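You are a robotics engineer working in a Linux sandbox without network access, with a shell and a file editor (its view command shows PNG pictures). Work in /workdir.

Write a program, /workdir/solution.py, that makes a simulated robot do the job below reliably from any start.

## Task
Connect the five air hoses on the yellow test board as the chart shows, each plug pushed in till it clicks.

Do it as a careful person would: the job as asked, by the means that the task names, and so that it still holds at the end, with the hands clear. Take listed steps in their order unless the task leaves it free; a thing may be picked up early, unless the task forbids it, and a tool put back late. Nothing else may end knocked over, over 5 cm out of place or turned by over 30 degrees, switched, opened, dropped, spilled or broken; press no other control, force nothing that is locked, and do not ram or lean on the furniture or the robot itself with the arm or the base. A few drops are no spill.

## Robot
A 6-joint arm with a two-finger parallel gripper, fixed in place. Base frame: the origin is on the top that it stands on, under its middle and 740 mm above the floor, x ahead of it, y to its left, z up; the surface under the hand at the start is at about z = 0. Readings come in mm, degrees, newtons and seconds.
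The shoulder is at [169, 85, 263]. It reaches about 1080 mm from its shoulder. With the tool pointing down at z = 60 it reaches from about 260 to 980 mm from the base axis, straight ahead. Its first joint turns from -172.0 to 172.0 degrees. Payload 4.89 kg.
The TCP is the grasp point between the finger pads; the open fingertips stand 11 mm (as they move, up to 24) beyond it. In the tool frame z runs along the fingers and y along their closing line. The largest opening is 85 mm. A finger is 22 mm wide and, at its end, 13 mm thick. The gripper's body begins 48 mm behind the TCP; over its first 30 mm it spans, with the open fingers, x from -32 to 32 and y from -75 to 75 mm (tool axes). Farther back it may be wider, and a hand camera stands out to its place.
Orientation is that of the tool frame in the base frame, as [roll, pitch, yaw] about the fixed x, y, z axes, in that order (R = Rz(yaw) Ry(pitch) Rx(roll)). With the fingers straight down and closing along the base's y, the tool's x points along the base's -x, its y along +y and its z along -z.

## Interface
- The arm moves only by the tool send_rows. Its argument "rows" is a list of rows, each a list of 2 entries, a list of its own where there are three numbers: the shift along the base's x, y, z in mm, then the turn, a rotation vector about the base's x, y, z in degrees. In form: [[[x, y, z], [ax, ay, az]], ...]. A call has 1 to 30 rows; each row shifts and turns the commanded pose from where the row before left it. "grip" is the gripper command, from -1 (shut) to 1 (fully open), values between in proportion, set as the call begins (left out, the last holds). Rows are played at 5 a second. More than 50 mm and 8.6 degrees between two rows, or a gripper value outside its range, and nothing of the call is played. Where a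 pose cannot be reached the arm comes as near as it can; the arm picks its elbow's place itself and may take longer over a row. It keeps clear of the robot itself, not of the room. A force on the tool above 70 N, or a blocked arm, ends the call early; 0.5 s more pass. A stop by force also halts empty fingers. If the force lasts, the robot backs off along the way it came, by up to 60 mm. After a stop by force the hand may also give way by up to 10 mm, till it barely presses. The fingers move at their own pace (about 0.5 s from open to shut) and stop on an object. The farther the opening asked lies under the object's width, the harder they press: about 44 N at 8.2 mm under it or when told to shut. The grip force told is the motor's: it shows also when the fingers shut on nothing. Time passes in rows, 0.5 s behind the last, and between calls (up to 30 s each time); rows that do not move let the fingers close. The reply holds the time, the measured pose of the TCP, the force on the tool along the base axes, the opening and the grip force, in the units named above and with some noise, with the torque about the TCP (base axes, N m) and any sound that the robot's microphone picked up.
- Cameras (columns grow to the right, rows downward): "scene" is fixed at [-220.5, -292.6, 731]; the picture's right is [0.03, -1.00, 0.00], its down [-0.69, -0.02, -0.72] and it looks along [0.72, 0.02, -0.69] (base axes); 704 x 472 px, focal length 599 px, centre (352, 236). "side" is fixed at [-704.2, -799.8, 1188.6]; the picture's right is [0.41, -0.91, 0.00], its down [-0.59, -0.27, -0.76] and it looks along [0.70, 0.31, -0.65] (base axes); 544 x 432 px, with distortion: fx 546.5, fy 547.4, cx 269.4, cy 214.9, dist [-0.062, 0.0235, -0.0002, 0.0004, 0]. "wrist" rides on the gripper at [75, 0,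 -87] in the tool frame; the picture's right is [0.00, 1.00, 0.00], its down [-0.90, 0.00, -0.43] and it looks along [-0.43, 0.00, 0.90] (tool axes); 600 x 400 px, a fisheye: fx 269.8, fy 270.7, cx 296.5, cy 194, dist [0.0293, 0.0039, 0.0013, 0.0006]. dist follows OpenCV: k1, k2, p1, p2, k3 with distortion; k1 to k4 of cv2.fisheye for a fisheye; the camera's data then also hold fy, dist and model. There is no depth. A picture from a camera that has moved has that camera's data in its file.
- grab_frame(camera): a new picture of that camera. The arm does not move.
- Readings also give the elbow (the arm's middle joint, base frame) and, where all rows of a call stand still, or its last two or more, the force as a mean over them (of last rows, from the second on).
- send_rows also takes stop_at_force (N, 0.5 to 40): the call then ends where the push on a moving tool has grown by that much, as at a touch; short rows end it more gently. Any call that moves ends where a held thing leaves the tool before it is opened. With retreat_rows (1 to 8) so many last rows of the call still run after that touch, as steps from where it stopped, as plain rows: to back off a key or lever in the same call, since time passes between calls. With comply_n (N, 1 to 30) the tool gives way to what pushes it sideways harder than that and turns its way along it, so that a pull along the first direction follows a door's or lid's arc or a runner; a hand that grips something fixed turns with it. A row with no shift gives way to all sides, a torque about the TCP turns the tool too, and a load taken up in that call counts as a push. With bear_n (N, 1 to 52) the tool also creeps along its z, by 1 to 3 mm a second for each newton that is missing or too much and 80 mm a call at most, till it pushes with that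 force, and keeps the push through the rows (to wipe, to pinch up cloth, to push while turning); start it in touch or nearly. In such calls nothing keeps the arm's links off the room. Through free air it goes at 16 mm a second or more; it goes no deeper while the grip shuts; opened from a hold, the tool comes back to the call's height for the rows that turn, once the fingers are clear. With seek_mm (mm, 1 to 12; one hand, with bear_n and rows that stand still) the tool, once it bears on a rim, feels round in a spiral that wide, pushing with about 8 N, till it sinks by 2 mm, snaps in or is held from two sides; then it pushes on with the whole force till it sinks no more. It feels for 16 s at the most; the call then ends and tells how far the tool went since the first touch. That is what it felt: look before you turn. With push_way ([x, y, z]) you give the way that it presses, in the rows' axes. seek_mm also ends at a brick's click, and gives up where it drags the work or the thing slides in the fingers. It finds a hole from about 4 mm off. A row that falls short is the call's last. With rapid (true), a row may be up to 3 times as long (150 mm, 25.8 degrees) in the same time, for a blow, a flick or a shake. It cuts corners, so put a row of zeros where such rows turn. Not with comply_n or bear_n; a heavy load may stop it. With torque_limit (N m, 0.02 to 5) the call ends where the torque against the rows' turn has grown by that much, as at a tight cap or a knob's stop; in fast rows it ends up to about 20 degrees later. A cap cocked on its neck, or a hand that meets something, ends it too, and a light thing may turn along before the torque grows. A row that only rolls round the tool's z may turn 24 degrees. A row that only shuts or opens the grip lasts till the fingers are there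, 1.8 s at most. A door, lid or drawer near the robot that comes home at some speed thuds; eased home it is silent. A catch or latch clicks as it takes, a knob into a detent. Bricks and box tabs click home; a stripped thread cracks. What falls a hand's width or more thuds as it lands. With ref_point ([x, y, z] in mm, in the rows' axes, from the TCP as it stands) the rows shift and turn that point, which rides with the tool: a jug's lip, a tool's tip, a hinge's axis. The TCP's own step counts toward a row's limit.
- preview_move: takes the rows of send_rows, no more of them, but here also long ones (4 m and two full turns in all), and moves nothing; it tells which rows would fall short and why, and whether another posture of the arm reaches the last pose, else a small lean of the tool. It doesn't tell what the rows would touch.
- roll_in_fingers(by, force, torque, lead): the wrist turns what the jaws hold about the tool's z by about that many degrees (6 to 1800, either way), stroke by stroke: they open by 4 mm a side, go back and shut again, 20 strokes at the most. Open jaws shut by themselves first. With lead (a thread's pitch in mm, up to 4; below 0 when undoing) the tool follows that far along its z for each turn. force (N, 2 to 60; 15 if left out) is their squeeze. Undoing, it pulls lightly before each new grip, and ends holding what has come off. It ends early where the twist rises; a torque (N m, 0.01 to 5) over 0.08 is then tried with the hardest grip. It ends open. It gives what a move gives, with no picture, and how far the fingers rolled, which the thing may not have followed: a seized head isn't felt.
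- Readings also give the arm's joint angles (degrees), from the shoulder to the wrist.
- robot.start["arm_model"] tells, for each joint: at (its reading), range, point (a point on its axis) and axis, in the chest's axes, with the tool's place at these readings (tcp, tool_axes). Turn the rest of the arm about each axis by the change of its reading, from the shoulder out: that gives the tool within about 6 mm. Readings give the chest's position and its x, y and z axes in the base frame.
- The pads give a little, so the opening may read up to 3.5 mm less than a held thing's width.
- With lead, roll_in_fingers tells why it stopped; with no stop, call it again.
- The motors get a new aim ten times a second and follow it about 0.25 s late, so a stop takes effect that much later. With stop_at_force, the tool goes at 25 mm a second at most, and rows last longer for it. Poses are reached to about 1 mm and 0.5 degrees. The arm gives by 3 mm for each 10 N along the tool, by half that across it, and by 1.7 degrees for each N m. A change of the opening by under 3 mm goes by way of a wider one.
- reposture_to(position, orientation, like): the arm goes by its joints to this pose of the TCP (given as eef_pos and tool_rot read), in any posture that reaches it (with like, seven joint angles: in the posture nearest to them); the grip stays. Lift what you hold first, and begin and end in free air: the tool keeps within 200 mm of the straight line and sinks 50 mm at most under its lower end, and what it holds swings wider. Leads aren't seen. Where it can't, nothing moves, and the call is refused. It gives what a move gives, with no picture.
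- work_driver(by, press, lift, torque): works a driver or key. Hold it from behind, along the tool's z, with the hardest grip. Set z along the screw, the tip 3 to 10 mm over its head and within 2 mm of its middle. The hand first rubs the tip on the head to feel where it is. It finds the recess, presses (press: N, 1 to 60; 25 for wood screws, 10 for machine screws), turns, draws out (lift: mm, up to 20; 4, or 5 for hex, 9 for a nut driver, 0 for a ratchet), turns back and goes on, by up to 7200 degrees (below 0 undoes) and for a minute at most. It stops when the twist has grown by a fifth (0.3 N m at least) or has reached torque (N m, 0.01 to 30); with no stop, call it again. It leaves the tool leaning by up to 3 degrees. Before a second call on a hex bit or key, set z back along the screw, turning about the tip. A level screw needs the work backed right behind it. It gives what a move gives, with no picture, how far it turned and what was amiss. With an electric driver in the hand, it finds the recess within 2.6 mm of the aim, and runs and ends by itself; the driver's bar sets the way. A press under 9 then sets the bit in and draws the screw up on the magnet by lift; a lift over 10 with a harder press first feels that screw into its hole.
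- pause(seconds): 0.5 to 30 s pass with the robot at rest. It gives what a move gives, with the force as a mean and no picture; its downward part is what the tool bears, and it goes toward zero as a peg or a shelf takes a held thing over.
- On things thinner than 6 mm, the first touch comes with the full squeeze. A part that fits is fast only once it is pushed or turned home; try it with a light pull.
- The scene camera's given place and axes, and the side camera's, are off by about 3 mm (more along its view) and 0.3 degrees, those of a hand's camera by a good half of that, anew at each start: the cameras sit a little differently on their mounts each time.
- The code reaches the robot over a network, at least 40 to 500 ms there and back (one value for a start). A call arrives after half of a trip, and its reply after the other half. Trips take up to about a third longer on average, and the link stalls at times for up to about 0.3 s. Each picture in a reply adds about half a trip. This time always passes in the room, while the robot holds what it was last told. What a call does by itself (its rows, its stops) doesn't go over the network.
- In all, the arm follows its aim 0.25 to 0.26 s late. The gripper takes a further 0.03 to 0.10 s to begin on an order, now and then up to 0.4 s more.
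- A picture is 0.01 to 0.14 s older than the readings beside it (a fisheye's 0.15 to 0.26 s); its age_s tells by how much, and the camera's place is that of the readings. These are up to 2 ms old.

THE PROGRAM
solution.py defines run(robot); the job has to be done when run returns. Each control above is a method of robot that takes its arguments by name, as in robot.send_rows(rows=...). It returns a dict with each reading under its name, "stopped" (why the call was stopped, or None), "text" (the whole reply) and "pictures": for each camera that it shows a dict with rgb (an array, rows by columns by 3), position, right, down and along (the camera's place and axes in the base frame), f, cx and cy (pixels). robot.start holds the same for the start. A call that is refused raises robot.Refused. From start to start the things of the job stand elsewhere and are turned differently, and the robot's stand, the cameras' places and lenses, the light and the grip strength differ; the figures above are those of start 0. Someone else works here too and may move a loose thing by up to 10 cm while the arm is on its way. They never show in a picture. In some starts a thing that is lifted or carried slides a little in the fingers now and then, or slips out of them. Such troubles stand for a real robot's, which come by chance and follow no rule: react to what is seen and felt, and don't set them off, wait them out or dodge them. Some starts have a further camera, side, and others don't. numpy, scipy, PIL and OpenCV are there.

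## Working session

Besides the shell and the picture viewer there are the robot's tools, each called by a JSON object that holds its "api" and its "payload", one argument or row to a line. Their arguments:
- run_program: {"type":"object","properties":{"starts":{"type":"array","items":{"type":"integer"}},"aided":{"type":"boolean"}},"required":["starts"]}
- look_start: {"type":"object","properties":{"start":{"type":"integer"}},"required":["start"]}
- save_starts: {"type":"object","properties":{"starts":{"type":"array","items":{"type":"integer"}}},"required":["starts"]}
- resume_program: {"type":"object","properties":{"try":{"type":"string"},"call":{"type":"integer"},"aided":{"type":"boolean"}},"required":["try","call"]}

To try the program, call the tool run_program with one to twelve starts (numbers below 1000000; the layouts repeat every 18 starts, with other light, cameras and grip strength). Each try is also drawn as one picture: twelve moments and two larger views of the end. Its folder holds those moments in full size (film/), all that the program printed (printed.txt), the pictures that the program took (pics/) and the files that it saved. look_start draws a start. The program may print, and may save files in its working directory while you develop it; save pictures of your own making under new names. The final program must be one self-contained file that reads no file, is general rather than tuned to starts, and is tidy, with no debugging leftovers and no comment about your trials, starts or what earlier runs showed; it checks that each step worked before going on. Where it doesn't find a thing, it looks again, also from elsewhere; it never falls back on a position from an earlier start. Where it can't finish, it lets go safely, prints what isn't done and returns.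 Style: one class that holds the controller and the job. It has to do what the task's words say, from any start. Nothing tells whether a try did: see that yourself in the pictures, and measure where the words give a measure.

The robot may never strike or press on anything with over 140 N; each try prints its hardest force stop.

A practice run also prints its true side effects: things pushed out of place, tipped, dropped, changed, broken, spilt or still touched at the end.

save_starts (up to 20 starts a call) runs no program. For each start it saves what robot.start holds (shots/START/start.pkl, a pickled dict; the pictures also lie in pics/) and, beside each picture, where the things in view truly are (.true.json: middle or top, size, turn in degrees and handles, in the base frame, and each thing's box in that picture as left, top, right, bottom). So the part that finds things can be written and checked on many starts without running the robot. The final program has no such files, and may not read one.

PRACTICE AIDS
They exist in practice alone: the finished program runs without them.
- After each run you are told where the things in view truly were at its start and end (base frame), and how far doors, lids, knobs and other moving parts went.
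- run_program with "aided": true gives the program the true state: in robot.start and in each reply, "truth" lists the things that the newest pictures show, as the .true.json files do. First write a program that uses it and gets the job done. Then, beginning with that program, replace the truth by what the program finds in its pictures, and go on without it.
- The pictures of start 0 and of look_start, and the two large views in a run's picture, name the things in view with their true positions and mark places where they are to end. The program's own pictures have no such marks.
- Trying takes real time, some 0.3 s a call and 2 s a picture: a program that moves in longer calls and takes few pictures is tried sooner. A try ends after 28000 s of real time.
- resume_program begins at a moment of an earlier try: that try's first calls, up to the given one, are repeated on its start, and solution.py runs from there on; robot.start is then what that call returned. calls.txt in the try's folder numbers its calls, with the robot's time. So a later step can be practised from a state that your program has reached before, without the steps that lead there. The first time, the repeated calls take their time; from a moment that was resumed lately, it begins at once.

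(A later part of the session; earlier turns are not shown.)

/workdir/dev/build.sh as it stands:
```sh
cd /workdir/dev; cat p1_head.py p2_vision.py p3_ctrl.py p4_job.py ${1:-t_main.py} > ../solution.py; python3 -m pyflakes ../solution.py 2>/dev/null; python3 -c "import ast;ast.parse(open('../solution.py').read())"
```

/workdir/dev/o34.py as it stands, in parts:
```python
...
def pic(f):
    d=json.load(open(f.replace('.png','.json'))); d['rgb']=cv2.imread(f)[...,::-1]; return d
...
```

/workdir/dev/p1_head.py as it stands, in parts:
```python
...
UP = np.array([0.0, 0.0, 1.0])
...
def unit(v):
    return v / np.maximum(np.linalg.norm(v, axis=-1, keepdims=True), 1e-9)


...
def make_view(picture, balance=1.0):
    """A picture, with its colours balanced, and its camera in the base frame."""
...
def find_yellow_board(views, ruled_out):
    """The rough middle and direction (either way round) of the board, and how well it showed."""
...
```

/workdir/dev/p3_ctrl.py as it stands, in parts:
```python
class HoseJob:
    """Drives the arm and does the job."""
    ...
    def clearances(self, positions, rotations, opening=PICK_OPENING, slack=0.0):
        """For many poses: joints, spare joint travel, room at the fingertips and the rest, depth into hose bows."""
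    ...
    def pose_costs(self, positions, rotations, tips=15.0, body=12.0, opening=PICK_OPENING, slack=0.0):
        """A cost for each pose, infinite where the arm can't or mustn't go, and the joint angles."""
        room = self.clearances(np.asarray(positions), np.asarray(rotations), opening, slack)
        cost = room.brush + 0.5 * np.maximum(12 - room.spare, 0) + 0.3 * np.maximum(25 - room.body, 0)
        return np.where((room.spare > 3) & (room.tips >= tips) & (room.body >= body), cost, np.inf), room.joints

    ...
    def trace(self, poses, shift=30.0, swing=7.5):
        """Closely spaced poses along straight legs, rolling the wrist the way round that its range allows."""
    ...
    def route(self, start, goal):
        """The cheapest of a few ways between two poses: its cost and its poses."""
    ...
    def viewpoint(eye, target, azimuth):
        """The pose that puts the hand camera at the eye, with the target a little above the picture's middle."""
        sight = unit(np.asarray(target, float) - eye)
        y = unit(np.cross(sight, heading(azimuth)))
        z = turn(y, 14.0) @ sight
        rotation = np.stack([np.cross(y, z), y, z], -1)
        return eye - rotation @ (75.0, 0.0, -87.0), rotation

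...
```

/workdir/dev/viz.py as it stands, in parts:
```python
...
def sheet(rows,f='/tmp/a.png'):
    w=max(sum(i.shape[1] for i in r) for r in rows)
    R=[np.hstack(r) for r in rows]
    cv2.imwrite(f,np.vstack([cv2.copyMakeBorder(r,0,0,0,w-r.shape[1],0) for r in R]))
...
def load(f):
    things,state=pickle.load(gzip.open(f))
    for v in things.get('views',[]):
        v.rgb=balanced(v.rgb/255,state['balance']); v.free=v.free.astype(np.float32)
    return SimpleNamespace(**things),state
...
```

{"api": "run_program", "payload": {
  "starts": [50,57,59,60,61,65,66,67,58,63,56,69],
  "aided": true
}}

```text
start 50: the program ran to its end; ended at 1052 s after 400 calls; force stops 0; side effects: none; picture: runs/026_start50/film.png
truly, at the start (base frame, mm): green air hose middle [64.0, 340.0, 34.0]; green hose plug middle [102.0, 160.0, 7.0], turned 89.0 degrees; green hose plug middle [-33.0, 495.0, 50.0], turned -166.0 degrees; orange air hose middle [210.0, 549.0, 4.0]; orange hose plug middle [245.0, 361.0, 7.0], turned -84.0 degrees; orange hose plug middle [176.0, 737.0, 7.0], turned -77.0 degrees; yellow air hose middle [126.0, 430.0, 18.0]; yellow hose plug middle [-44.0, 363.0, 40.0], turned -84.0 degrees; yellow hose plug middle [263.0, 555.0, 8.0], turned 138.0 degrees; red air hose middle [162.0, 417.0, 11.0]; red hose plug middle [230.0, 239.0, 7.0], turned 111.0 degrees; red hose plug middle [94.0, 596.0, 7.0], turned 110.0 degrees; blue air hose middle [205.0, 353.0, 5.0]; blue hose plug middle [184.0, 163.0, 7.0], turned -86.0 degrees; blue hose plug middle [227.0, 543.0, 7.0], turned 82.0 degrees
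truly, at the end (base frame, mm): green air hose middle [-8.0, 304.0, 151.0]; green hose plug middle [-30.0, 195.0, 67.0], turned 141.0 degrees; green hose plug middle [29.0, 400.0, 61.0], turned -27.0 degrees; orange air hose middle [7.0, 350.0, 153.0]; orange hose plug middle [29.0, 440.0, 61.0], turned 164.0 degrees; orange hose plug middle [-30.0, 245.0, 67.0], turned -94.0 degrees; yellow air hose middle [6.0, 415.0, 151.0]; yellow hose plug middle [-40.0, 330.0, 57.0], turned 88.0 degrees; yellow hose plug middle [28.0, 480.0, 62.0], turned -26.0 degrees; red air hose middle [0.0, 585.0, 162.0]; red hose plug middle [29.0, 520.0, 61.0], turned 69.0 degrees; red hose plug middle [-29.0, 650.0, 67.0], turned 40.0 degrees; blue air hose middle [-6.0, 656.0, 153.0]; blue hose plug middle [30.0, 560.0, 61.0], turned 170.0 degrees; blue hose plug middle [-30.0, 755.0, 67.0], turned -33.0 degrees; air plan chart middle [-195.0, 421.0, 133.0], turned 95.0 degrees
[324] MISHAP0 free end not at once 2
[482] MISHAP0 rock valve 3 9 11.01 ['snap'] None
[636] MISHAP0 free end not at once 2
[1052] SEATED 10 True setbacks 0

start 57: the program ran to its end; ended at 49 s after 50 calls; force stops 0; side effects: none; picture: runs/026_start57/film.png
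truly, at the start (base frame, mm): green air hose middle [130.0, 473.0, 5.0]; green hose plug middle [143.0, 283.0, 7.0], turned -96.0 degrees; green hose plug middle [105.0, 662.0, 14.0], turned -64.0 degrees; orange air hose middle [276.0, 543.0, 4.0]; orange hose plug middle [278.0, 352.0, 7.0], turned -96.0 degrees; orange hose plug middle [274.0, 734.0, 7.0], turned -94.0 degrees; yellow air hose middle [188.0, 523.0, 7.0]; yellow hose plug middle [186.0, 333.0, 7.0], turned -74.0 degrees; yellow hose plug middle [215.0, 712.0, 7.0], turned 79.0 degrees; red air hose middle [96.0, 571.0, 4.0]; red hose plug middle [85.0, 380.0, 7.0], turned -73.0 degrees; red hose plug middle [104.0, 762.0, 7.0], turned -112.0 degrees; blue air hose middle [187.0, 577.0, 4.0]; blue hose plug middle [221.0, 389.0, 7.0], turned -77.0 degrees; blue hose plug middle [135.0, 761.0, 7.0], turned -81.0 degrees
truly, at the end (base frame, mm): green air hose middle [130.0, 473.0, 5.0]; green hose plug middle [143.0, 283.0, 7.0], turned -96.0 degrees; green hose plug middle [105.0, 662.0, 14.0], turned -64.0 degrees; orange air hose middle [276.0, 543.0, 4.0]; orange hose plug middle [278.0, 352.0, 7.0], turned -96.0 degrees; orange hose plug middle [274.0, 734.0, 7.0], turned -94.0 degrees; yellow air hose middle [188.0, 523.0, 7.0]; yellow hose plug middle [186.0, 333.0, 7.0], turned -74.0 degrees; yellow hose plug middle [215.0, 712.0, 7.0], turned 79.0 degrees; red air hose middle [96.0, 571.0, 4.0]; red hose plug middle [85.0, 380.0, 7.0], turned -73.0 degrees; red hose plug middle [104.0, 762.0, 7.0], turned -112.0 degrees; blue air hose middle [187.0, 577.0, 4.0]; blue hose plug middle [221.0, 389.0, 7.0], turned -77.0 degrees; blue hose plug middle [135.0, 761.0, 7.0], turned -81.0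 degrees
Setback: no clear way for the arm
[1] MISHAP RuntimeError('no clear way for the arm')
Setback: no clear way for the arm
[5] MISHAP RuntimeError('no clear way for the arm')
Setback: no clear way for the arm
[9] MISHAP RuntimeError('no clear way for the arm')
Setback: no clear way for the arm
[13] MISHAP RuntimeError('no clear way for the arm')
Setback: no clear way for the arm
[17] MISHAP RuntimeError('no clear way for the arm')
Setback: no clear way for the arm
[21] MISHAP RuntimeError('no clear way for the arm')
Setback: no clear way for the arm
[25] MISHAP RuntimeError('no clear way for the arm')
Setback: no clear way for the arm
[29] MISHAP RuntimeError('no clear way for the arm')
Setback: no clear way for the arm
[33] MISHAP RuntimeError('no clear way for the arm')
Setback: no clear way for the arm
[37] MISHAP RuntimeError('no clear way for the arm')
Setback: no clear way for the arm
[41] MISHAP RuntimeError('no clear way for the arm')
Setback: no clear way for the arm
[45] MISHAP RuntimeError('no clear way for the arm')
Setback: no clear way for the arm
[49] MISHAP RuntimeError('no clear way for the arm')
Not done: the yellow hose is not plugged into valve 3.
Not done: the yellow hose is not plugged into VACUUM.
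Not done: the green hose is not plugged into valve 1.
Not done: the green hose is not plugged into SWING A.
Not done: the orange hose is not plugged into valve 2.
Not done: the orange hose is not plugged into SWING B.
Not done: the red hose is not plugged into valve 4.
Not done: the red hose is not plugged into LIFT UP.
Not done: the blue hose is not plugged into valve 5.
Not done: the blue hose is not plugged into LIFT DOWN.
[49] SEATED 0 None setbacks 12

start 59: the program ran to its end; ended at 905 s after 316 calls; force stops 0; side effects: none; picture: runs/026_start59/film.png
truly, at the start (base frame, mm): green air hose middle [143.0, 505.0, 4.0]; green hose plug middle [135.0, 314.0, 7.0], turned -98.0 degrees; green hose plug middle [144.0, 696.0, 7.0], turned -93.0 degrees; orange air hose middle [226.0, 552.0, 4.0]; orange hose plug middle [248.0, 362.0, 7.0], turned -94.0 degrees; orange hose plug middle [186.0, 738.0, 7.0], turned -72.0 degrees; yellow air hose middle [167.0, 402.0, 4.0]; yellow hose plug middle [147.0, 212.0, 7.0], turned -110.0 degrees; yellow hose plug middle [171.0, 592.0, 7.0], turned -120.0 degrees; red air hose middle [86.0, 567.0, 4.0]; red hose plug middle [84.0, 376.0, 7.0], turned -83.0 degrees; red hose plug middle [87.0, 758.0, 7.0], turned -109.0 degrees; blue air hose middle [205.0, 462.0, 4.0]; blue hose plug middle [226.0, 273.0, 7.0], turned -77.0 degrees; blue hose plug middle [169.0, 649.0, 7.0], turned -68.0 degrees; air plan chart middle [-222.0, 447.0, 133.0], turned 102.0 degrees
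truly, at the end (base frame, mm): green air hose middle [-26.0, 293.0, 139.0]; green hose plug middle [-30.0, 195.0, 67.0], turned 176.0 degrees; green hose plug middle [29.0, 400.0, 61.0], turned -26.0 degrees; orange air hose middle [-8.0, 348.0, 154.0]; orange hose plug middle [29.0, 440.0, 61.0], turned 164.0 degrees; orange hose plug middle [-30.0, 245.0, 67.0], turned -47.0 degrees; yellow air hose middle [-5.0, 398.0, 154.0]; yellow hose plug middle [29.0, 480.0, 61.0], turned -56.0 degrees; yellow hose plug middle [-40.0, 330.0, 57.0], turned 0.0 degrees; red air hose middle [-8.0, 581.0, 160.0]; red hose plug middle [-30.0, 650.0, 67.0], turned 170.0 degrees; red hose plug middle [29.0, 520.0, 61.0], turned -18.0 degrees; blue air hose middle [-6.0, 654.0, 154.0]; blue hose plug middle [29.0, 560.0, 61.0], turned 165.0 degrees; blue hose plug middle [-29.0, 755.0, 67.0], turned 15.0 degrees; air plan chart middle [-222.0, 447.0, 133.0], turned 102.0 degrees
[197] MISHAP0 rock VACUUM 14 12.03 ['snap'] None
[714] MISHAP0 rock LIFT UP 14 16.1 ['snap'] None
[905] SEATED 10 True setbacks 0

start 60: the program ran to its end; ended at 913 s after 316 calls; force stops 0; side effects: none; picture: runs/026_start60/film.png
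truly, at the start (base frame, mm): green air hose middle [183.0, 443.0, 7.0]; green hose plug middle [113.0, 269.0, 7.0], turned -83.0 degrees; green hose plug middle [301.0, 589.0, 7.0], turned 14.0 degrees; orange air hose middle [268.0, 473.0, 4.0]; orange hose plug middle [264.0, 282.0, 7.0], turned -88.0 degrees; orange hose plug middle [270.0, 664.0, 7.0], turned -91.0 degrees; yellow air hose middle [178.0, 363.0, 4.0]; yellow hose plug middle [167.0, 172.0, 7.0], turned -84.0 degrees; yellow hose plug middle [186.0, 553.0, 7.0], turned -92.0 degrees; red air hose middle [129.0, 540.0, 4.0]; red hose plug middle [109.0, 350.0, 7.0], turned -85.0 degrees; red hose plug middle [147.0, 730.0, 7.0], turned -104.0 degrees; blue air hose middle [213.0, 480.0, 4.0]; blue hose plug middle [228.0, 290.0, 7.0], turned -73.0 degrees; blue hose plug middle [198.0, 671.0, 7.0], turned -107.0 degrees
truly, at the end (base frame, mm): green air hose middle [-11.0, 302.0, 152.0]; green hose plug middle [-30.0, 195.0, 67.0], turned 114.0 degrees; green hose plug middle [29.0, 400.0, 61.0], turned -27.0 degrees; orange air hose middle [-6.0, 347.0, 154.0]; orange hose plug middle [-30.0, 245.0, 67.0], turned 88.0 degrees; orange hose plug middle [29.0, 440.0, 61.0], turned -18.0 degrees; yellow air hose middle [-26.0, 386.0, 129.0]; yellow hose plug middle [29.0, 480.0, 61.0], turned 63.0 degrees; yellow hose plug middle [-39.0, 330.0, 57.0], turned 89.0 degrees; red air hose middle [0.0, 586.0, 162.0]; red hose plug middle [-30.0, 650.0, 67.0], turned -139.0 degrees; red hose plug middle [29.0, 520.0, 61.0], turned -104.0 degrees; blue air hose middle [-6.0, 654.0, 153.0]; blue hose plug middle [-30.0, 755.0, 67.0], turned -155.0 degrees; blue hose plug middle [29.0, 560.0, 61.0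], turned -10.0 degrees; air plan chart middle [-269.0, 448.0, 133.0], turned 93.0 degrees
[913] SEATED 10 True setbacks 0

start 61: the program ran to its end; ended at 936 s after 342 calls; force stops 0; side effects: none; picture: runs/026_start61/film.png
truly, at the start (base frame, mm): green air hose middle [114.0, 539.0, 8.0]; green hose plug middle [86.0, 351.0, 13.0], turned -173.0 degrees; green hose plug middle [158.0, 725.0, 7.0], turned -4.0 degrees; orange air hose middle [232.0, 564.0, 4.0]; orange hose plug middle [261.0, 375.0, 7.0], turned -82.0 degrees; orange hose plug middle [211.0, 754.0, 7.0], turned -107.0 degrees; yellow air hose middle [175.0, 437.0, 4.0]; yellow hose plug middle [170.0, 246.0, 7.0], turned -98.0 degrees; yellow hose plug middle [167.0, 628.0, 7.0], turned -84.0 degrees; red air hose middle [113.0, 451.0, 4.0]; red hose plug middle [114.0, 260.0, 7.0], turned -68.0 degrees; red hose plug middle [112.0, 642.0, 7.0], turned -97.0 degrees; blue air hose middle [238.0, 371.0, 7.0]; blue hose plug middle [232.0, 182.0, 7.0], turned -48.0 degrees; blue hose plug middle [274.0, 558.0, 7.0], turned 74.0 degrees
truly, at the end (base frame, mm): green air hose middle [-14.0, 300.0, 150.0]; green hose plug middle [-30.0, 195.0, 67.0], turned 156.0 degrees; green hose plug middle [29.0, 400.0, 61.0], turned -27.0 degrees; orange air hose middle [-1.0, 348.0, 154.0]; orange hose plug middle [-29.0, 245.0, 68.0], turned 86.0 degrees; orange hose plug middle [29.0, 440.0, 61.0], turned -20.0 degrees; yellow air hose middle [0.0, 407.0, 154.0]; yellow hose plug middle [29.0, 480.0, 61.0], turned 66.0 degrees; yellow hose plug middle [-39.0, 330.0, 57.0], turned -1.0 degrees; red air hose middle [-5.0, 585.0, 161.0]; red hose plug middle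 [28.0, 520.0, 61.0], turned -78.0 degrees; red hose plug middle [-29.0, 650.0, 68.0], turned 17.0 degrees; blue air hose middle [-4.0, 654.0, 154.0]; blue hose plug middle [-29.0, 755.0, 67.0], turned -154.0 degrees; blue hose plug middle [29.0, 560.0, 61.0], turned -11.0 degrees; air plan chart middle [-204.0, 440.0, 133.0], turned 80.0 degrees
Setback: a move ended early (stopped in row 2: the held thing left the tool; the commanded pose is now the measured one)
[416] MISHAP RuntimeError('a move ended early (stopped in row 2: the held thing left the tool; the commanded pose is now the measured
[913] MISHAP0 rock SWING B 8 10.93 ['snap'] None
[936] SEATED 10 True setbacks 1

start 65: the program ran to its end; ended at 1198 s after 483 calls; force stops 0; side effects: none; picture: runs/026_start65/film.png
truly, at the start (base frame, mm): green air hose middle [728.0, -37.0, 4.0]; green hose plug middle [537.0, -35.0, 7.0], turned 179.0 degrees; green hose plug middle [919.0, -39.0, 7.0], turned 173.0 degrees; orange air hose middle [785.0, -174.0, 4.0]; orange hose plug middle [594.0, -174.0, 7.0], turned 173.0 degrees; orange hose plug middle [976.0, -172.0, 7.0], turned 176.0 degrees; yellow air hose middle [860.0, -70.0, 4.0]; yellow hose plug middle [671.0, -93.0, 7.0], turned -180.0 degrees; yellow hose plug middle [1050.0, -46.0, 7.0], turned -177.0 degrees; red air hose middle [834.0, 8.0, 4.0]; red hose plug middle [643.0, 6.0, 7.0], turned -166.0 degrees; red hose plug middle [1025.0, 10.0, 7.0], turned 162.0 degrees; blue air hose middle [772.0, -137.0, 4.0]; blue hose plug middle [581.0, -135.0, 7.0], turned -167.0 degrees; blue hose plug middle [963.0, -137.0, 7.0], turned 158.0 degrees
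truly, at the end (base frame, mm): green air hose middle [596.0, 110.0, 129.0]; green hose plug middle [700.0, 70.0, 62.0], turned 18.0 degrees; green hose plug middle [494.0, 130.0, 67.0], turned -135.0 degrees; orange air hose middle [640.0, 100.0, 145.0]; orange hose plug middle [741.0, 71.0, 61.0], turned 92.0 degrees; orange hose plug middle [545.0, 130.0, 67.0], turned 179.0 degrees; yellow air hose middle [711.0, 77.0, 90.0]; yellow hose plug middle [780.0, 71.0, 62.0], turned -40.0 degrees; yellow hose plug middle [629.0, 140.0, 57.0], turned -107.0 degrees; red air hose middle [896.0, 133.0, 147.0]; red hose plug middle [950.0, 130.0, 67.0], turned 174.0 degrees; red hose plug middle [821.0, 72.0, 62.0], turned -77.0 degrees; blue air hose middle [976.0, 125.0, 114.0]; blue hose plug middle [861.0, 71.0, 61.0], turned 114.0 degrees; blue hose plug middle [1055.0, 130.0, 67.0], turned -120.0 degrees; air plan chart middle [839.0, 322.0, 133.0], turned 0.0 degrees
[136] MISHAP0 rock valve 4 10 13.51 [] None
[140] MISHAP0 rock valve 4 9 14.29 [] None
[142] MISHAP0 no click valve 4
Setback: the orange hose can't be swept to a better spot
[771] MISHAP RuntimeError("the orange hose can't be swept to a better spot")
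Setback: the orange hose can't be swept to a better spot
[790] MISHAP RuntimeError("the orange hose can't be swept to a better spot")
Setback: the orange hose can't be swept to a better spot
[809] MISHAP RuntimeError("the orange hose can't be swept to a better spot")
[820] MISHAP0 free end not at once 2
[830] MISHAP0 replug orange
[894] MISHAP0 free end not at once 2
Setback: the orange hose can't be swept to a better spot
[919] MISHAP RuntimeError("the orange hose can't be swept to a better spot")
[930] MISHAP0 free end not at once 2
[962] MISHAP0 sweep orange 351.76 321.0 6.52 1.0 34.0 260.0 -20.0
[987] MISHAP0 free end not at once 3
[1015] MISHAP0 not seen orange
Setback: the orange hose can't be swept to a better spot
[1022] MISHAP RuntimeError("the orange hose can't be swept to a better spot")
[1030] MISHAP0 replug orange
[1156] MISHAP0 press again VACUUM 2.21
[1198] SEATED 10 True setbacks 5

start 66: the program ran to its end; ended at 908 s after 322 calls; force stops 0; side effects: none; picture: runs/026_start66/film.png
truly, at the start (base frame, mm): green air hose middle [751.0, -57.0, 4.0]; green hose plug middle [560.0, -54.0, 7.0], turned 180.0 degrees; green hose plug middle [942.0, -61.0, 7.0], turned 175.0 degrees; orange air hose middle [781.0, -170.0, 4.0]; orange hose plug middle [591.0, -178.0, 7.0], turned 179.0 degrees; orange hose plug middle [972.0, -160.0, 7.0], turned -179.0 degrees; yellow air hose middle [692.0, -141.0, 4.0]; yellow hose plug middle [504.0, -162.0, 7.0], turned 167.0 degrees; yellow hose plug middle [871.0, -79.0, 7.0], turned -148.0 degrees; red air hose middle [777.0, -9.0, 4.0]; red hose plug middle [586.0, -19.0, 7.0], turned -164.0 degrees; red hose plug middle [968.0, 2.0, 7.0], turned 164.0 degrees; blue air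 hose middle [756.0, -141.0, 10.0]; blue hose plug middle [567.0, -113.0, 7.0], turned -100.0 degrees; blue hose plug middle [946.0, -149.0, 7.0], turned 90.0 degrees
truly, at the end (base frame, mm): green air hose middle [554.0, 104.0, 149.0]; green hose plug middle [445.0, 130.0, 67.0], turned 62.0 degrees; green hose plug middle [650.0, 71.0, 61.0], turned -140.0 degrees; orange air hose middle [595.0, 103.0, 154.0]; orange hose plug middle [495.0, 129.0, 67.0], turned -14.0 degrees; orange hose plug middle [690.0, 71.0, 61.0], turned -106.0 degrees; yellow air hose middle [658.0, 101.0, 154.0]; yellow hose plug middle [730.0, 72.0, 61.0], turned -30.0 degrees; yellow hose plug middle [580.0, 139.0, 57.0], turned -99.0 degrees; red air hose middle [833.0, 104.0, 162.0]; red hose plug middle [770.0, 71.0, 62.0], turned -18.0 degrees; red hose plug middle [900.0, 130.0, 67.0], turned -75.0 degrees; blue air hose middle [919.0, 124.0, 137.0]; blue hose plug middle [810.0, 71.0, 61.0], turned 32.0 degrees; blue hose plug middle [1005.0, 130.0, 67.0], turned -17.0 degrees; air plan chart middle [827.0, 330.0, 133.0], turned 2.0 degrees
[524] MISHAP0 rock VACUUM 14 11.62 ['snap'] None
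[805] MISHAP0 free end not at once 2
[908] SEATED 10 True setbacks 0

start 67: the program ran to its end; ended at 938 s after 339 calls; force stops 0; side effects: none; picture: runs/026_start67/film.png
truly, at the start (base frame, mm): green air hose middle [104.0, 453.0, 4.0]; green hose plug middle [135.0, 265.0, 7.0], turned -76.0 degrees; green hose plug middle [84.0, 643.0, 7.0], turned -82.0 degrees; orange air hose middle [265.0, 533.0, 4.0]; orange hose plug middle [277.0, 342.0, 7.0], turned -93.0 degrees; orange hose plug middle [252.0, 723.0, 7.0], turned -90.0 degrees; yellow air hose middle [168.0, 352.0, 4.0]; yellow hose plug middle [148.0, 162.0, 7.0], turned -103.0 degrees; yellow hose plug middle [186.0, 542.0, 7.0], turned -100.0 degrees; red air hose middle [142.0, 558.0, 4.0]; red hose plug middle [137.0, 367.0, 7.0], turned -82.0 degrees; red hose plug middle [140.0, 748.0, 7.0], turned -95.0 degrees; blue air hose middle [224.0, 477.0, 4.0]; blue hose plug middle [241.0, 287.0, 7.0], turned -72.0 degrees; blue hose plug middle [207.0, 667.0, 7.0], turned -107.0 degrees; air plan chart middle [-173.0, 418.0, 133.0], turned 91.0 degrees
truly, at the end (base frame, mm): green air hose middle [-2.0, 304.0, 152.0]; green hose plug middle [29.0, 400.0, 61.0], turned 158.0 degrees; green hose plug middle [-30.0, 195.0, 67.0], turned -69.0 degrees; orange air hose middle [3.0, 349.0, 154.0]; orange hose plug middle [-29.0, 245.0, 67.0], turned 86.0 degrees; orange hose plug middle [29.0, 440.0, 61.0], turned -18.0 degrees; yellow air hose middle [6.0, 411.0, 152.0]; yellow hose plug middle [-39.0, 330.0, 57.0], turned 178.0 degrees; yellow hose plug middle [29.0, 480.0, 61.0], turned -118.0 degrees; red air hose middle [-2.0, 584.0, 162.0];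 red hose plug middle [-29.0, 650.0, 67.0], turned -163.0 degrees; red hose plug middle [29.0, 520.0, 61.0], turned 101.0 degrees; blue air hose middle [-5.0, 655.0, 154.0]; blue hose plug middle [-29.0, 755.0, 68.0], turned -149.0 degrees; blue hose plug middle [29.0, 560.0, 61.0], turned -12.0 degrees; air plan chart middle [-173.0, 418.0, 133.0], turned 91.0 degrees
[647] MISHAP0 sweep red 230.01 213.0 -13.4 1.0 48.0 140.0 0.0
[907] MISHAP0 rock LIFT DOWN 14 16.03 ['snap'] None
[938] SEATED 10 True setbacks 0

start 58: the program ran to its end; ended at 879 s after 350 calls; force stops 0; side effects: none; picture: runs/026_start58/film.png
truly, at the start (base frame, mm): green air hose middle [693.0, -5.0, 8.0]; green hose plug middle [507.0, 41.0, 7.0], turned 72.0 degrees; green hose plug middle [879.0, -46.0, 7.0], turned -101.0 degrees; orange air hose middle [840.0, -86.0, 4.0]; orange hose plug middle [655.0, -135.0, 7.0], turned -173.0 degrees; orange hose plug middle [1026.0, -44.0, 7.0], turned -174.0 degrees; yellow air hose middle [682.0, 14.0, 5.0]; yellow hose plug middle [493.0, -6.0, 7.0], turned 128.0 degrees; yellow hose plug middle [872.0, 18.0, 18.0], turned -131.0 degrees; red air hose middle [895.0, 135.0, 34.0]; red hose plug middle [998.0, 259.0, 12.0], turned -171.0 degrees; red hose plug middle [899.0, -34.0, 7.0], turned -72.0 degrees; blue air hose middle [694.0, -83.0, 6.0]; blue hose plug middle [506.0, -59.0, 7.0], turned -168.0 degrees; blue hose plug middle [873.0, -144.0, 8.0], turned -29.0 degrees; air plan chart middle [812.0, 381.0, 133.0], turned -5.0 degrees
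truly, at the end (base frame, mm): green air hose middle [550.0, 156.0, 153.0]; green hose plug middle [650.0, 121.0, 62.0], turned 127.0 degrees; green hose plug middle [445.0, 180.0, 67.0], turned -177.0 degrees; orange air hose middle [598.0, 152.0, 154.0]; orange hose plug middle [495.0, 180.0, 67.0], turned 13.0 degrees; orange hose plug middle [690.0, 121.0, 61.0], turned -117.0 degrees; yellow air hose middle [662.0, 150.0, 153.0]; yellow hose plug middle [580.0, 189.0, 57.0], turned 80.0 degrees; yellow hose plug middle [730.0, 121.0, 61.0], turned -173.0 degrees; red air hose middle [835.0, 151.0, 162.0]; red hose plug middle [900.0, 179.0, 67.0], turned 106.0 degrees; red hose plug middle [770.0, 121.0, 62.0], turned 153.0 degrees; blue air hose middle [908.0, 155.0, 154.0]; blue hose plug middle [811.0, 121.0, 61.0], turned 122.0 degrees; blue hose plug middle [1005.0, 179.0, 67.0], turned -58.0 degrees; air plan chart middle [812.0, 381.0, 133.0], turned -5.0 degrees
[488] MISHAP0 sweep yellow 286.06 327.0 -13.5 1.0 48.0 20.0 0.0
[578] MISHAP0 rock VACUUM 14 9.88 ['snap'] None
[716] MISHAP0 rock SWING A 14 11.01 ['snap'] None
[879] SEATED 10 True setbacks 0

start 63: the program ran to its end; ended at 1100 s after 395 calls; force stops 0; side effects: none; picture: runs/026_start63/film.png
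truly, at the start (base frame, mm): green air hose middle [466.0, -221.0, 6.0]; green hose plug middle [284.0, -162.0, 16.0], turned 157.0 degrees; green hose plug middle [652.0, -260.0, 7.0], turned 171.0 degrees; orange air hose middle [382.0, -349.0, 7.0]; orange hose plug middle [196.0, -305.0, 7.0], turned -16.0 degrees; orange hose plug middle [570.0, -377.0, 7.0], turned -131.0 degrees; yellow air hose middle [421.0, -318.0, 4.0]; yellow hose plug middle [239.0, -373.0, 7.0], turned -159.0 degrees; yellow hose plug middle [609.0, -289.0, 7.0], turned -160.0 degrees; red air hose middle [583.0, -393.0, -31.0]; red hose plug middle [557.0, -483.0, -177.0], turned -133.0 degrees; red hose plug middle [633.0, -237.0, 11.0], turned -38.0 degrees; blue air hose middle [395.0, -191.0, 4.0]; blue hose plug middle [204.0, -188.0, 7.0], turned -169.0 degrees; blue hose plug middle [586.0, -196.0, 7.0], turned 166.0 degrees; air plan chart middle [535.0, 145.0, 133.0], turned 8.0 degrees
truly, at the end (base frame, mm): green air hose middle [292.0, -75.0, 138.0]; green hose plug middle [195.0, -70.0, 67.0], turned 103.0 degrees; green hose plug middle [400.0, -129.0, 61.0], turned -132.0 degrees; orange air hose middle [350.0, -103.0, 153.0]; orange hose plug middle [440.0, -129.0, 61.0], turned 74.0 degrees; orange hose plug middle [245.0, -70.0, 67.0], turned 163.0 degrees; yellow air hose middle [403.0, -74.0, 148.0]; yellow hose plug middle [330.0, -61.0, 58.0], turned 74.0 degrees; yellow hose plug middle [480.0, -129.0, 61.0], turned -141.0 degrees; red air hose middle [582.0, -96.0, 160.0]; red hose plug middle [650.0, -71.0, 67.0], turned -73.0 degrees; red hose plug middle [520.0, -128.0, 61.0], turned 180.0 degrees; blue air hose middle [656.0, -94.0, 153.0];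 blue hose plug middle [560.0, -129.0, 61.0], turned 113.0 degrees; blue hose plug middle [755.0, -70.0, 67.0], turned -154.0 degrees; air plan chart middle [535.0, 145.0, 133.0], turned 8.0 degrees
[197] MISHAP0 missing ['orange']
[285] MISHAP0 missing ['yellow']
[466] MISHAP0 rock VACUUM 14 10.83 ['snap'] None
[765] MISHAP0 sweep orange 348.59 315.0 -6.83 1.0 34.0 80.0 20.0
[952] MISHAP0 free end not at once 0
[979] MISHAP0 sweep blue 370.49 321.0 -0.56 3.0 34.0 280.0 0.0
[1100] SEATED 10 True setbacks 0

start 56: the program ran to its end; ended at 939 s after 343 calls; force stops 0; side effects: none; picture: runs/026_start56/film.png
truly, at the start (base frame, mm): green air hose middle [-15.0, 377.0, 38.0]; green hose plug middle [156.0, 406.0, 14.0], turned 36.0 degrees; green hose plug middle [-158.0, 267.0, 10.0], turned 3.0 degrees; orange air hose middle [162.0, 506.0, 5.0]; orange hose plug middle [183.0, 316.0, 7.0], turned -88.0 degrees; orange hose plug middle [127.0, 693.0, 8.0], turned 73.0 degrees; yellow air hose middle [136.0, 375.0, 6.0]; yellow hose plug middle [86.0, 191.0, 7.0], turned -88.0 degrees; yellow hose plug middle [208.0, 552.0, 8.0], turned 63.0 degrees; red air hose middle [129.0, 450.0, 8.0]; red hose plug middle [234.0, 295.0, 8.0], turned 133.0 degrees; red hose plug middle [84.0, 630.0, 7.0], turned -92.0 degrees; blue air hose middle [109.0, 569.0, 7.0]; blue hose plug middle [82.0, 382.0, 14.0], turned -180.0 degrees; blue hose plug middle [173.0, 748.0, 7.0], turned -113.0 degrees
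truly, at the end (base frame, mm): green air hose middle [-16.0, 292.0, 147.0]; green hose plug middle [29.0, 399.0, 61.0], turned -23.0 degrees; green hose plug middle [-30.0, 195.0, 67.0], turned 148.0 degrees; orange air hose middle [2.0, 349.0, 154.0]; orange hose plug middle [29.0, 440.0, 61.0], turned 167.0 degrees; orange hose plug middle [-30.0, 245.0, 67.0], turned -91.0 degrees; yellow air hose middle [5.0, 412.0, 152.0]; yellow hose plug middle [-39.0, 330.0, 57.0], turned -178.0 degrees; yellow hose plug middle [28.0, 480.0, 61.0], turned -114.0 degrees; red air hose middle [1.0, 582.0, 161.0]; red hose plug middle [28.0, 520.0, 62.0], turned -59.0 degrees; red hose plug middle [-30.0, 650.0, 67.0], turned 16.0 degrees; blue air hose middle [-1.0, 655.0, 154.0]; blue hose plug middle [-29.0, 755.0, 67.0], turned -155.0 degrees; blue hose plug middle [29.0, 560.0, 61.0], turned -16.0 degrees; air plan chart middle [-222.0, 431.0, 133.0], turned 74.0 degrees
Setback: a move ended early (the arm fell short)
[355] MISHAP RuntimeError('a move ended early (the arm fell short)')
Setback: a move ended early (the arm fell short)
[359] MISHAP RuntimeError('a move ended early (the arm fell short)')
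[938] SEATED 10 True setbacks 1

start 69: the program ran to its end; ended at 1246 s after 469 calls; force stops 0; side effects: none; picture: runs/026_start69/film.png
truly, at the start (base frame, mm): green air hose middle [147.0, 353.0, 12.0]; green hose plug middle [147.0, 162.0, 7.0], turned 87.0 degrees; green hose plug middle [135.0, 543.0, 8.0], turned 96.0 degrees; orange air hose middle [210.0, 561.0, 4.0]; orange hose plug middle [202.0, 370.0, 7.0], turned -99.0 degrees; orange hose plug middle [212.0, 752.0, 7.0], turned -93.0 degrees; yellow air hose middle [128.0, 363.0, 4.0]; yellow hose plug middle [180.0, 179.0, 7.0], turned -73.0 degrees; yellow hose plug middle [85.0, 549.0, 7.0], turned -84.0 degrees; red air hose middle [67.0, 395.0, 34.0]; red hose plug middle [-88.0, 296.0, 35.0], turned 14.0 degrees; red hose plug middle [191.0, 531.0, 7.0], turned 13.0 degrees; blue air hose middle [253.0, 427.0, 4.0]; blue hose plug middle [262.0, 236.0, 7.0], turned -74.0 degrees; blue hose plug middle [244.0, 617.0, 7.0], turned -109.0 degrees; air plan chart middle [-210.0, 414.0, 133.0], turned 99.0 degrees
truly, at the end (base frame, mm): green air hose middle [-8.0, 303.0, 152.0]; green hose plug middle [29.0, 399.0, 62.0], turned 154.0 degrees; green hose plug middle [-30.0, 195.0, 67.0], turned -66.0 degrees; orange air hose middle [-1.0, 349.0, 154.0]; orange hose plug middle [29.0, 440.0, 61.0], turned 166.0 degrees; orange hose plug middle [-29.0, 245.0, 68.0], turned -91.0 degrees; yellow air hose middle [0.0, 408.0, 154.0]; yellow hose plug middle [28.0, 480.0, 61.0], turned 60.0 degrees; yellow hose plug middle [-40.0, 330.0, 57.0], turned -3.0 degrees; red air hose middle [-1.0, 583.0, 161.0]; red hose plug middle [-30.0, 650.0, 67.0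], turned 106.0 degrees; red hose plug middle [28.0, 520.0, 61.0], turned -148.0 degrees; blue air hose middle [-4.0, 654.0, 154.0]; blue hose plug middle [-29.0, 755.0, 67.0], turned -156.0 degrees; blue hose plug middle [29.0, 560.0, 61.0], turned -11.0 degrees; air plan chart middle [-210.0, 414.0, 133.0], turned 99.0 degrees
[175] MISHAP0 missing ['red']
[334] MISHAP0 rock VACUUM 14 7.74 [] None
[338] MISHAP0 rock VACUUM 14 8.0 [] None
[340] MISHAP0 no click VACUUM
[828] MISHAP0 free end not at once 2
[915] MISHAP0 rock SWING B 13 10.26 ['snap'] None
[1246] SEATED 10 True setbacks 0
```

{"api": "save_starts", "payload": {
  "starts": [57]
}}

```text
shots/57: start.pkl, pics/000_scene.true.json, pics/000_wrist.true.json, pics/000_side.true.json
```

```bash
cd /workdir/dev; cat ../runs/026_start57/log.txt | head -5; python3 - <<'E'
from o34 import *
d='../runs/026_start57'
st=[pic(f) for f in sorted(glob.glob(f'{d}/pics/000_*.png'))]
print([f[-14:] for f in sorted(glob.glob(f'{d}/pics/000_*.png'))])
print(find_yellow_board([make_view(p) for p in st[:-1]],[]))
sheet([[cv2.resize(p['rgb'][...,::-1],(600,420)) for p in st]])
E
```

```text
[1] MISHAP RuntimeError('no clear way for the arm')
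[5] MISHAP RuntimeError('no clear way for the arm')
[9] MISHAP RuntimeError('no clear way for the arm')
[13] MISHAP RuntimeError('no clear way for the arm')
[17] MISHAP RuntimeError('no clear way for the arm')
['/000_scene.png', 's/000_side.png', '/000_wrist.png']
(1.060736894607544, array([ 10., 490.,   0.]), 90.0)
```

View /tmp/a.png

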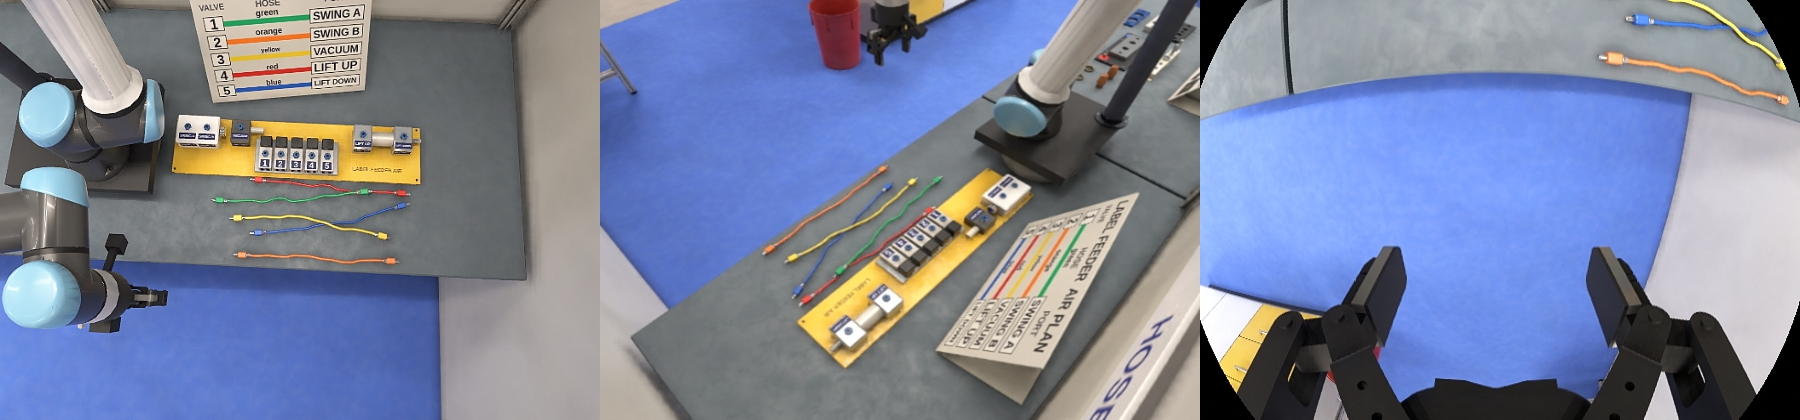

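```bash
cd /workdir/dev; cat > o40.py <<'E'
from viz import *
import sys
st=pickle.load(open('../shots/57/start.pkl','rb'))
j=HoseJob(SimpleNamespace(start=st))
print(st['eef_pos'],st['tool_rot'],st['joint angles'])
j.opening=26
p,r=j.pose
j.reading=dict(st,eef_pos=[p[0],p[1],340])
middle=np.array([10.,490,0]); yaw=90
inward = unit((j.arm.pivot - middle) * (1, 1, 0))
for back in (0,70,140,220):
    for az in (0,180):
        pose=j.viewpoint(middle+50*UP+390*UP+back*inward,middle+50*UP,az)
        c,jt=j.pose_costs([pose[0]],[pose[1]],slack=15.)
        P,R=j.trace([j.pose,pose],20,10); room=j.clearances(P,R,26,15)
        print(back,az,c,jt.round(),j.route(j.pose,pose)[0],room.spare.min(),room.tips.min(),room.body.min())
print(j.clearances(j.pose[0][None],j.pose[1][None]))
print(j.arm)
for n in range(18):
    s=pickle.load(open(f'../shots/{n}/start.pkl','rb')); print(n,s['eef_pos'],s['tool_rot'],s['joint angles'])
E
python3 o40.py
```

```text
[385.2, 198.3, 278.6] [-180.0, 0.0, 180.0] [10.8, -14.2, 0.0, 127.3, 113.2, 90.0, 10.8]
0 0 [0.] [[ 93.   3. 104. 106. 104. -87.]] inf 33.73887190413596 262.90566678126294 -46.949665399895025
0 180 [0.] [[ 67.  -0. 106. 100.  77.  67.]] inf 38.93661553697564 265.4998323952995 7.1926136310616045
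70 0 [inf] [[ 92.  -9. 118. 119. 103. -88.]] inf 28.644482795839863 248.5646158727804 -85.22848227559543
70 180 [1.02] [[ 61. -13. 119. 108.  72.  59.]] inf 36.680402648325085 254.57054950273385 -21.06953571276368
140 0 [inf] [[ 91. -22. 130. 128. 102. -89.]] inf 20.50298599146705 227.41804026148435 -94.45934603604266
140 180 [inf] [[ 51. -27. 130. 108.  65.  49.]] 6.0 29.112071304012886 237.37773970979106 -76.41190880533216
220 0 [inf] [[ 89. -39. 141. 131. 101. -91.]] inf 5.461911542551356 195.20964620049983 -83.21875746957798
220 180 [inf] [[ 31. -47. 137.  90.  57.  26.]] 5.3999999999999995 11.497195708761893 206.87089908289073 -11.664358665601412
namespace(joints=array([[ 10.77, -17.19, 120.02, 102.83,  90.  ,  10.77]]), spare=array([39.28]), tips=array([286.43]), body=array([50.18]), brush=array([0.]))
namespace(pivot=array([ 59.9,   0. , 263. ]), side=np.float64(134.03966999999997), upper=np.float64(425.01671916658125), fore=np.float64(391.98200213644697), wrist=np.float64(100.01276999999999), tool=np.float64(241.98036), ranges=array([[-170.,  170.],
       [ -95.,  112.],
       [   2.,  164.],
       [ -66.,  273.],
       [-170.,  170.],
       [-175.,  175.]]))
0 [494.3, -339.0, 299.4] [-180.0, 0.0, -180.0] [-52.1, 9.3, 0.0, 101.8, 111.1, 90.0, -52.1]
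1 [493.3, 109.2, 280.0] [180.0, 0.0, 180.0] [-3.3, -4.0, 0.0, 118.8, 114.9, 90.0, -3.3]
2 [-131.2, 416.4, 275.7] [-179.9, -0.1, -180.0] [97.6, -1.9, 0.0, 117.6, 115.5, 89.9, 97.6]
3 [-145.6, 594.1, 337.9] [-180.0, 0.0, 180.0] [96.8, 18.1, 0.0, 84.7, 102.8, 90.0, 96.7]
4 [502.5, 142.3, 301.4] [-180.0, 0.0, -180.0] [1.1, -2.6, 0.0, 114.2, 111.6, 90.0, 1.1]
5 [8.6, 634.3, 314.7] [-180.0, 0.0, 180.0] [82.5, 19.9, 0.0, 85.7, 105.7, 90.0, 82.5]
6 [499.9, 267.4, 324.9] [180.0, 0.0, -180.0] [16.2, 3.2, 0.0, 104.6, 107.9, 90.0, 16.2]
7 [-43.0, 514.5, 331.1] [180.0, 0.0, 180.0] [86.5, 4.3, 0.0, 102.5, 106.9, 90.0, 86.5]
8 [107.4, 501.0, 286.5] [-180.0, 0.0, 180.0] [69.2, 3.6, 0.0, 110.3, 113.9, 90.0, 69.2]
9 [541.0, -75.6, 344.5] [-180.0, 0.0, 180.0] [-24.9, -1.4, 0.0, 106.4, 105.0, 90.0, -24.9]
10 [565.7, 312.0, 291.0] [-180.0, 0.1, 180.0] [18.7, 15.4, 0.0, 95.5, 111.0, 90.0, 18.6]
11 [400.7, -204.1, 264.0] [180.0, 0.0, 180.0] [-50.6, -10.4, 0.0, 127.0, 116.5, 90.0, -50.6]
12 [540.4, 108.4, 349.1] [-180.0, 0.0, 179.9] [-3.0, -0.8, 0.0, 105.1, 104.3, 90.0, -3.0]
13 [468.9, 353.1, 261.6] [180.0, 0.0, -180.0] [26.5, 10.1, 0.0, 106.9, 117.0, 90.0, 26.5]
14 [250.1, 535.1, 265.5] [-180.0, 0.0, 180.0] [56.8, 13.3, 0.0, 102.2, 115.5, 90.0, 56.8]
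15 [-189.2, 476.4, 272.3] [-180.0, 0.0, -180.0] [103.2, 9.0, 0.0, 106.4, 115.4, 90.0, 103.2]
16 [583.5, -113.5, 308.0] [180.0, 0.0, -180.0] [-26.7, 6.8, 0.0, 103.3, 110.1, 90.0, -26.7]
17 [254.0, 570.4, 279.9] [180.0, 0.0, -180.0] [58.4, 17.0, 0.0, 95.1, 112.1, 90.0, 58.4]
```

```bash
cd /workdir/dev; cat fake.py fakeall.sh
```

```text
"""kinematic stand-in: python3 fake.py seed layouts..."""
import sys,json,time,os
from viz import *
import solution as S
LAY={}
def truth(n):
    T={}
    for cam in ('side','scene','wrist'):
        f=f'../shots/{n}/pics/000_{cam}.true.json'
        if os.path.exists(f):
            t=json.load(open(f)); t=t if isinstance(t,list) else t.get('things',t)
            for x in t: T[(x['name'],tuple(x['centre']))]=x
    return list(T.values())
def frame(n):
    f=f'/tmp/frame{n}.pkl'
    if not os.path.exists(f):
        st=pickle.load(open(f'../shots/{n}/start.pkl','rb'))
        V=[make_view(p) for k,p in st['pictures'].items() if k!='wrist']
        sc,mid,yaw=find_yellow_board(V,[])
        yaw=90.0 if abs(yaw-90)<30 else 0.0
        best=max((match_sockets(v,mid,yaw) for v in V),key=lambda b:b[0])
        o=best[1] if abs(wrap(best[2]-yaw))<5 else mid-turn(UP,yaw)@(0,28,0)
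        pickle.dump((o,yaw),open(f,'wb'))
    return pickle.load(open(f,'rb'))
class Fake(HoseJob):
    def __init__(s,n,seed,verbose):
        st=pickle.load(open(f'../shots/{n}/start.pkl','rb')); s.rng=np.random.default_rng(seed*100+n); s.verbose=verbose
        super().__init__(SimpleNamespace(start=st,Refused=KeyError)); s.reading=dict(st); s.truth=None; s.n=n
        s.origin,yaw=frame(n); s.axes=turn(UP,yaw); s.board_found=True; s.table_edge=-275.; s.opening=26.; s.worst=99; s.loglines=[]
        s.P={}
        for c in PLAN:
            q=[(np.array(x['centre'])-s.origin)@s.axes for x in truth(n) if x['name']==c+' hose plug']
            q=[p for p in q if p[2]>0 and p[1]<-50] if seed==0 else []
            if len(q)<2:
                m=np.array([s.rng.uniform(-80,100),s.rng.uniform(-220,-120),7]); h=heading(s.rng.uniform(-12,12)); q=[m+190*h,m-190*h]
            s.P[c]=[s.mk(c,np.r_[q[i][:2],7],azimuth_of(q[i]-q[1-i])+s.rng.normal()*12,0) for i in (0,1)]
        S.find_plugs=lambda views,c:list(s.P[c]); S.fit_plug=lambda views,c,centre,a=None:min(s.P[c],key=lambda p:np.linalg.norm(p.centre-centre))
        S.find_hose=s.fh; S.find_crossings=lambda v,l:[SimpleNamespace(upper=a,lower=b,place=l[a][30]) for a,b in combinations(l,2) if s.rng.random()<.2]; S.touched_volume=lambda v,c,ce,p:np.zeros(len(p)); S.FORCE=float(os.environ.get('FORCE',0)); S.presence=lambda v,c,p:np.zeros(p.shape[:-1])
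    def fh(s,v,c,e):
        P=s.P[c]
        if len(P)<2: return [],None
        P[0].far_end=P[1].centre; P[1].far_end=P[0].centre
        L=np.linspace(P[0].centre+TAIL*P[0].axis,P[1].centre+TAIL*P[1].axis,69); L[:,2]=3.2
        return list(P),L
    def mk(s,c,p,az,dip): return SimpleNamespace(bare=False,colour=c,centre=p,angles=np.array([az,dip,0.]),axis=heading(az,dip),sound=True)
    def send(s,rows,**o):
        r=s.reading; p=np.array(r['eef_pos'],float); R=Rotation.from_euler('xyz',r['tool_rot'],degrees=True); PP=[];RR=[]
        for a,b in rows:
            assert np.linalg.norm(a)<=50 and np.linalg.norm(b)<=8.6,(a,b)
            p=p+a; R=Rotation.from_rotvec(b,degrees=True)*R; PP.append((p-s.origin)@s.axes); RR.append(s.axes.T@R.as_matrix())
        room=s.clearances(np.array(PP),np.array(RR),s.opening)
        J=np.vstack([np.delete(r['joint angles'],2),room.joints])
        if room.spare.min()<0 or room.body.min()<2 or np.abs(np.diff(J,axis=0)).max()>25: s.note('MISHAP','BAD',room.spare.min(),room.body.min(),np.abs(np.diff(J,axis=0)).max())
        if room.brush.max()>45: s.note('brush',room.brush.max())
        s.worst=min(s.worst,room.body.min())
        r.update(eef_pos=p,tool_rot=R.as_euler('xyz',degrees=True),time_s=r['time_s']+.2*len(rows)+.7); r['joint angles']=np.insert(room.joints[-1],2,0)
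        if 'grip' in o: r['opening']=14. if o['grip']<-.99 else (o['grip']+1)*42.5
        if 'stop_at_force' in o and s.hold and 3<o['stop_at_force']<5: s.heard+=' snap'
    def locate_board(s):
        p,r=s.pose; s.move([(np.r_[p[:2],340],r)]); s.calibrated=True
    def look(s): return SimpleNamespace(free=None,position=s.pose[0]+s.pose[1]@(75,0,-87))
    def film(s): pass
    def keep(s,*a,**k): pass
    def tell(s,p): pass
    def check_hold(s,a): pass
    def follow(s,poses,*a,**o):
        if o.get('stop_at_force')==2.0:
            p,r=poses[0]; HoseJob.follow(s,[(p+14.1*unit(s.pose[0]-p),r)],*a,**o); return 'touch'
        return HoseJob.follow(s,poses,*a,**o)
    def hangs_over_edge(s,c): return False
    def inspect(s):
        S.sample=lambda *a:1; S.collar_rise=lambda *a:((1.5 if not s.pressed and os.environ.get('PRESS') else 0),1); r=HoseJob.inspect(s); S.sample=sample; return r
    def sweep(s,c,place,costs):
        HoseJob.sweep(s,c,place,costs); b=s.landings[c]+s.rng.normal()*4
        s.P[c]=[s.mk(c,SOCKETS[s.sockets_of(c)[0]]*(1,1,0)+s.rng.uniform(250,295)*heading(b)+17*UP,b+s.rng.normal()*12,s.rng.uniform(34,45))]
    def expect_free_end(s,c,sock,b):
        super().expect_free_end(c,sock,b)
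        if sock not in s.seated or s.hold:
            b=np.clip(b+s.rng.normal()*12,190,352); s.P[c]=[s.mk(c,SOCKETS[sock]*(1,1,0)+s.rng.uniform(250,295)*heading(b)+17*UP,b+s.rng.normal()*15-(6 if b>270 else -6),s.rng.uniform(34,45))]
    def release(s):
        if s.hold and s.held_plug()[0][2]<30:
            c,a=s.held_plug(); col=s.hold.colour; c[2]=7
            s.P[col]=[s.mk(col,c,azimuth_of(a),0),s.mk(col,c-377*unit(a*(1,1,0)),azimuth_of(-a),0)]
        super().release()
    def find_free_end(s,c,sock):
        b=s.landings[c]
        s.look_at(landing_spot(sock,b),[back*heading(b)+h*UP for h in (320,370) for back in (0,-60,-120)],b+np.array([0,20,-20,45,-45,90,-90]))
        return s.P[c][0].centre,[]
    def note(s,*t):
        line=f"{s.n}[{s.reading['time_s']:.0f}] "+" ".join(str(np.round(np.asarray(x,float),1).tolist() if isinstance(x,(np.ndarray,float,np.floating)) else x) for x in t)
        s.loglines.append(line)
        if t[0]=='landing': s.lc=getattr(s,'lc',[])+[f'{t[2][-3:]}:{t[1]:.0f}']
        if t[0]=='SEATED': line+=' '+' '.join(s.lc)
        if s.verbose or t[0] in ('MISHAP','MISHAP0','SEATED','steer fails at','brush'): print(line[:200])
if __name__=='__main__':
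    seed=int(sys.argv[1]); L=[int(a) for a in sys.argv[2:]]
    for n in L:
        t=time.time(); j=Fake(n,seed,len(L)==1); j.work()
export OMP_NUM_THREADS=1 OPENBLAS_NUM_THREADS=1; sh build.sh
(python3 fake.py $1 0 1 2 3 4 5 6 7 8 > /tmp/f1 2>&1 &  python3 fake.py $1 9 10 11 12 13 14 15 16 17 > /tmp/f2 2>&1; wait); cat /tmp/f1 /tmp/f2
```

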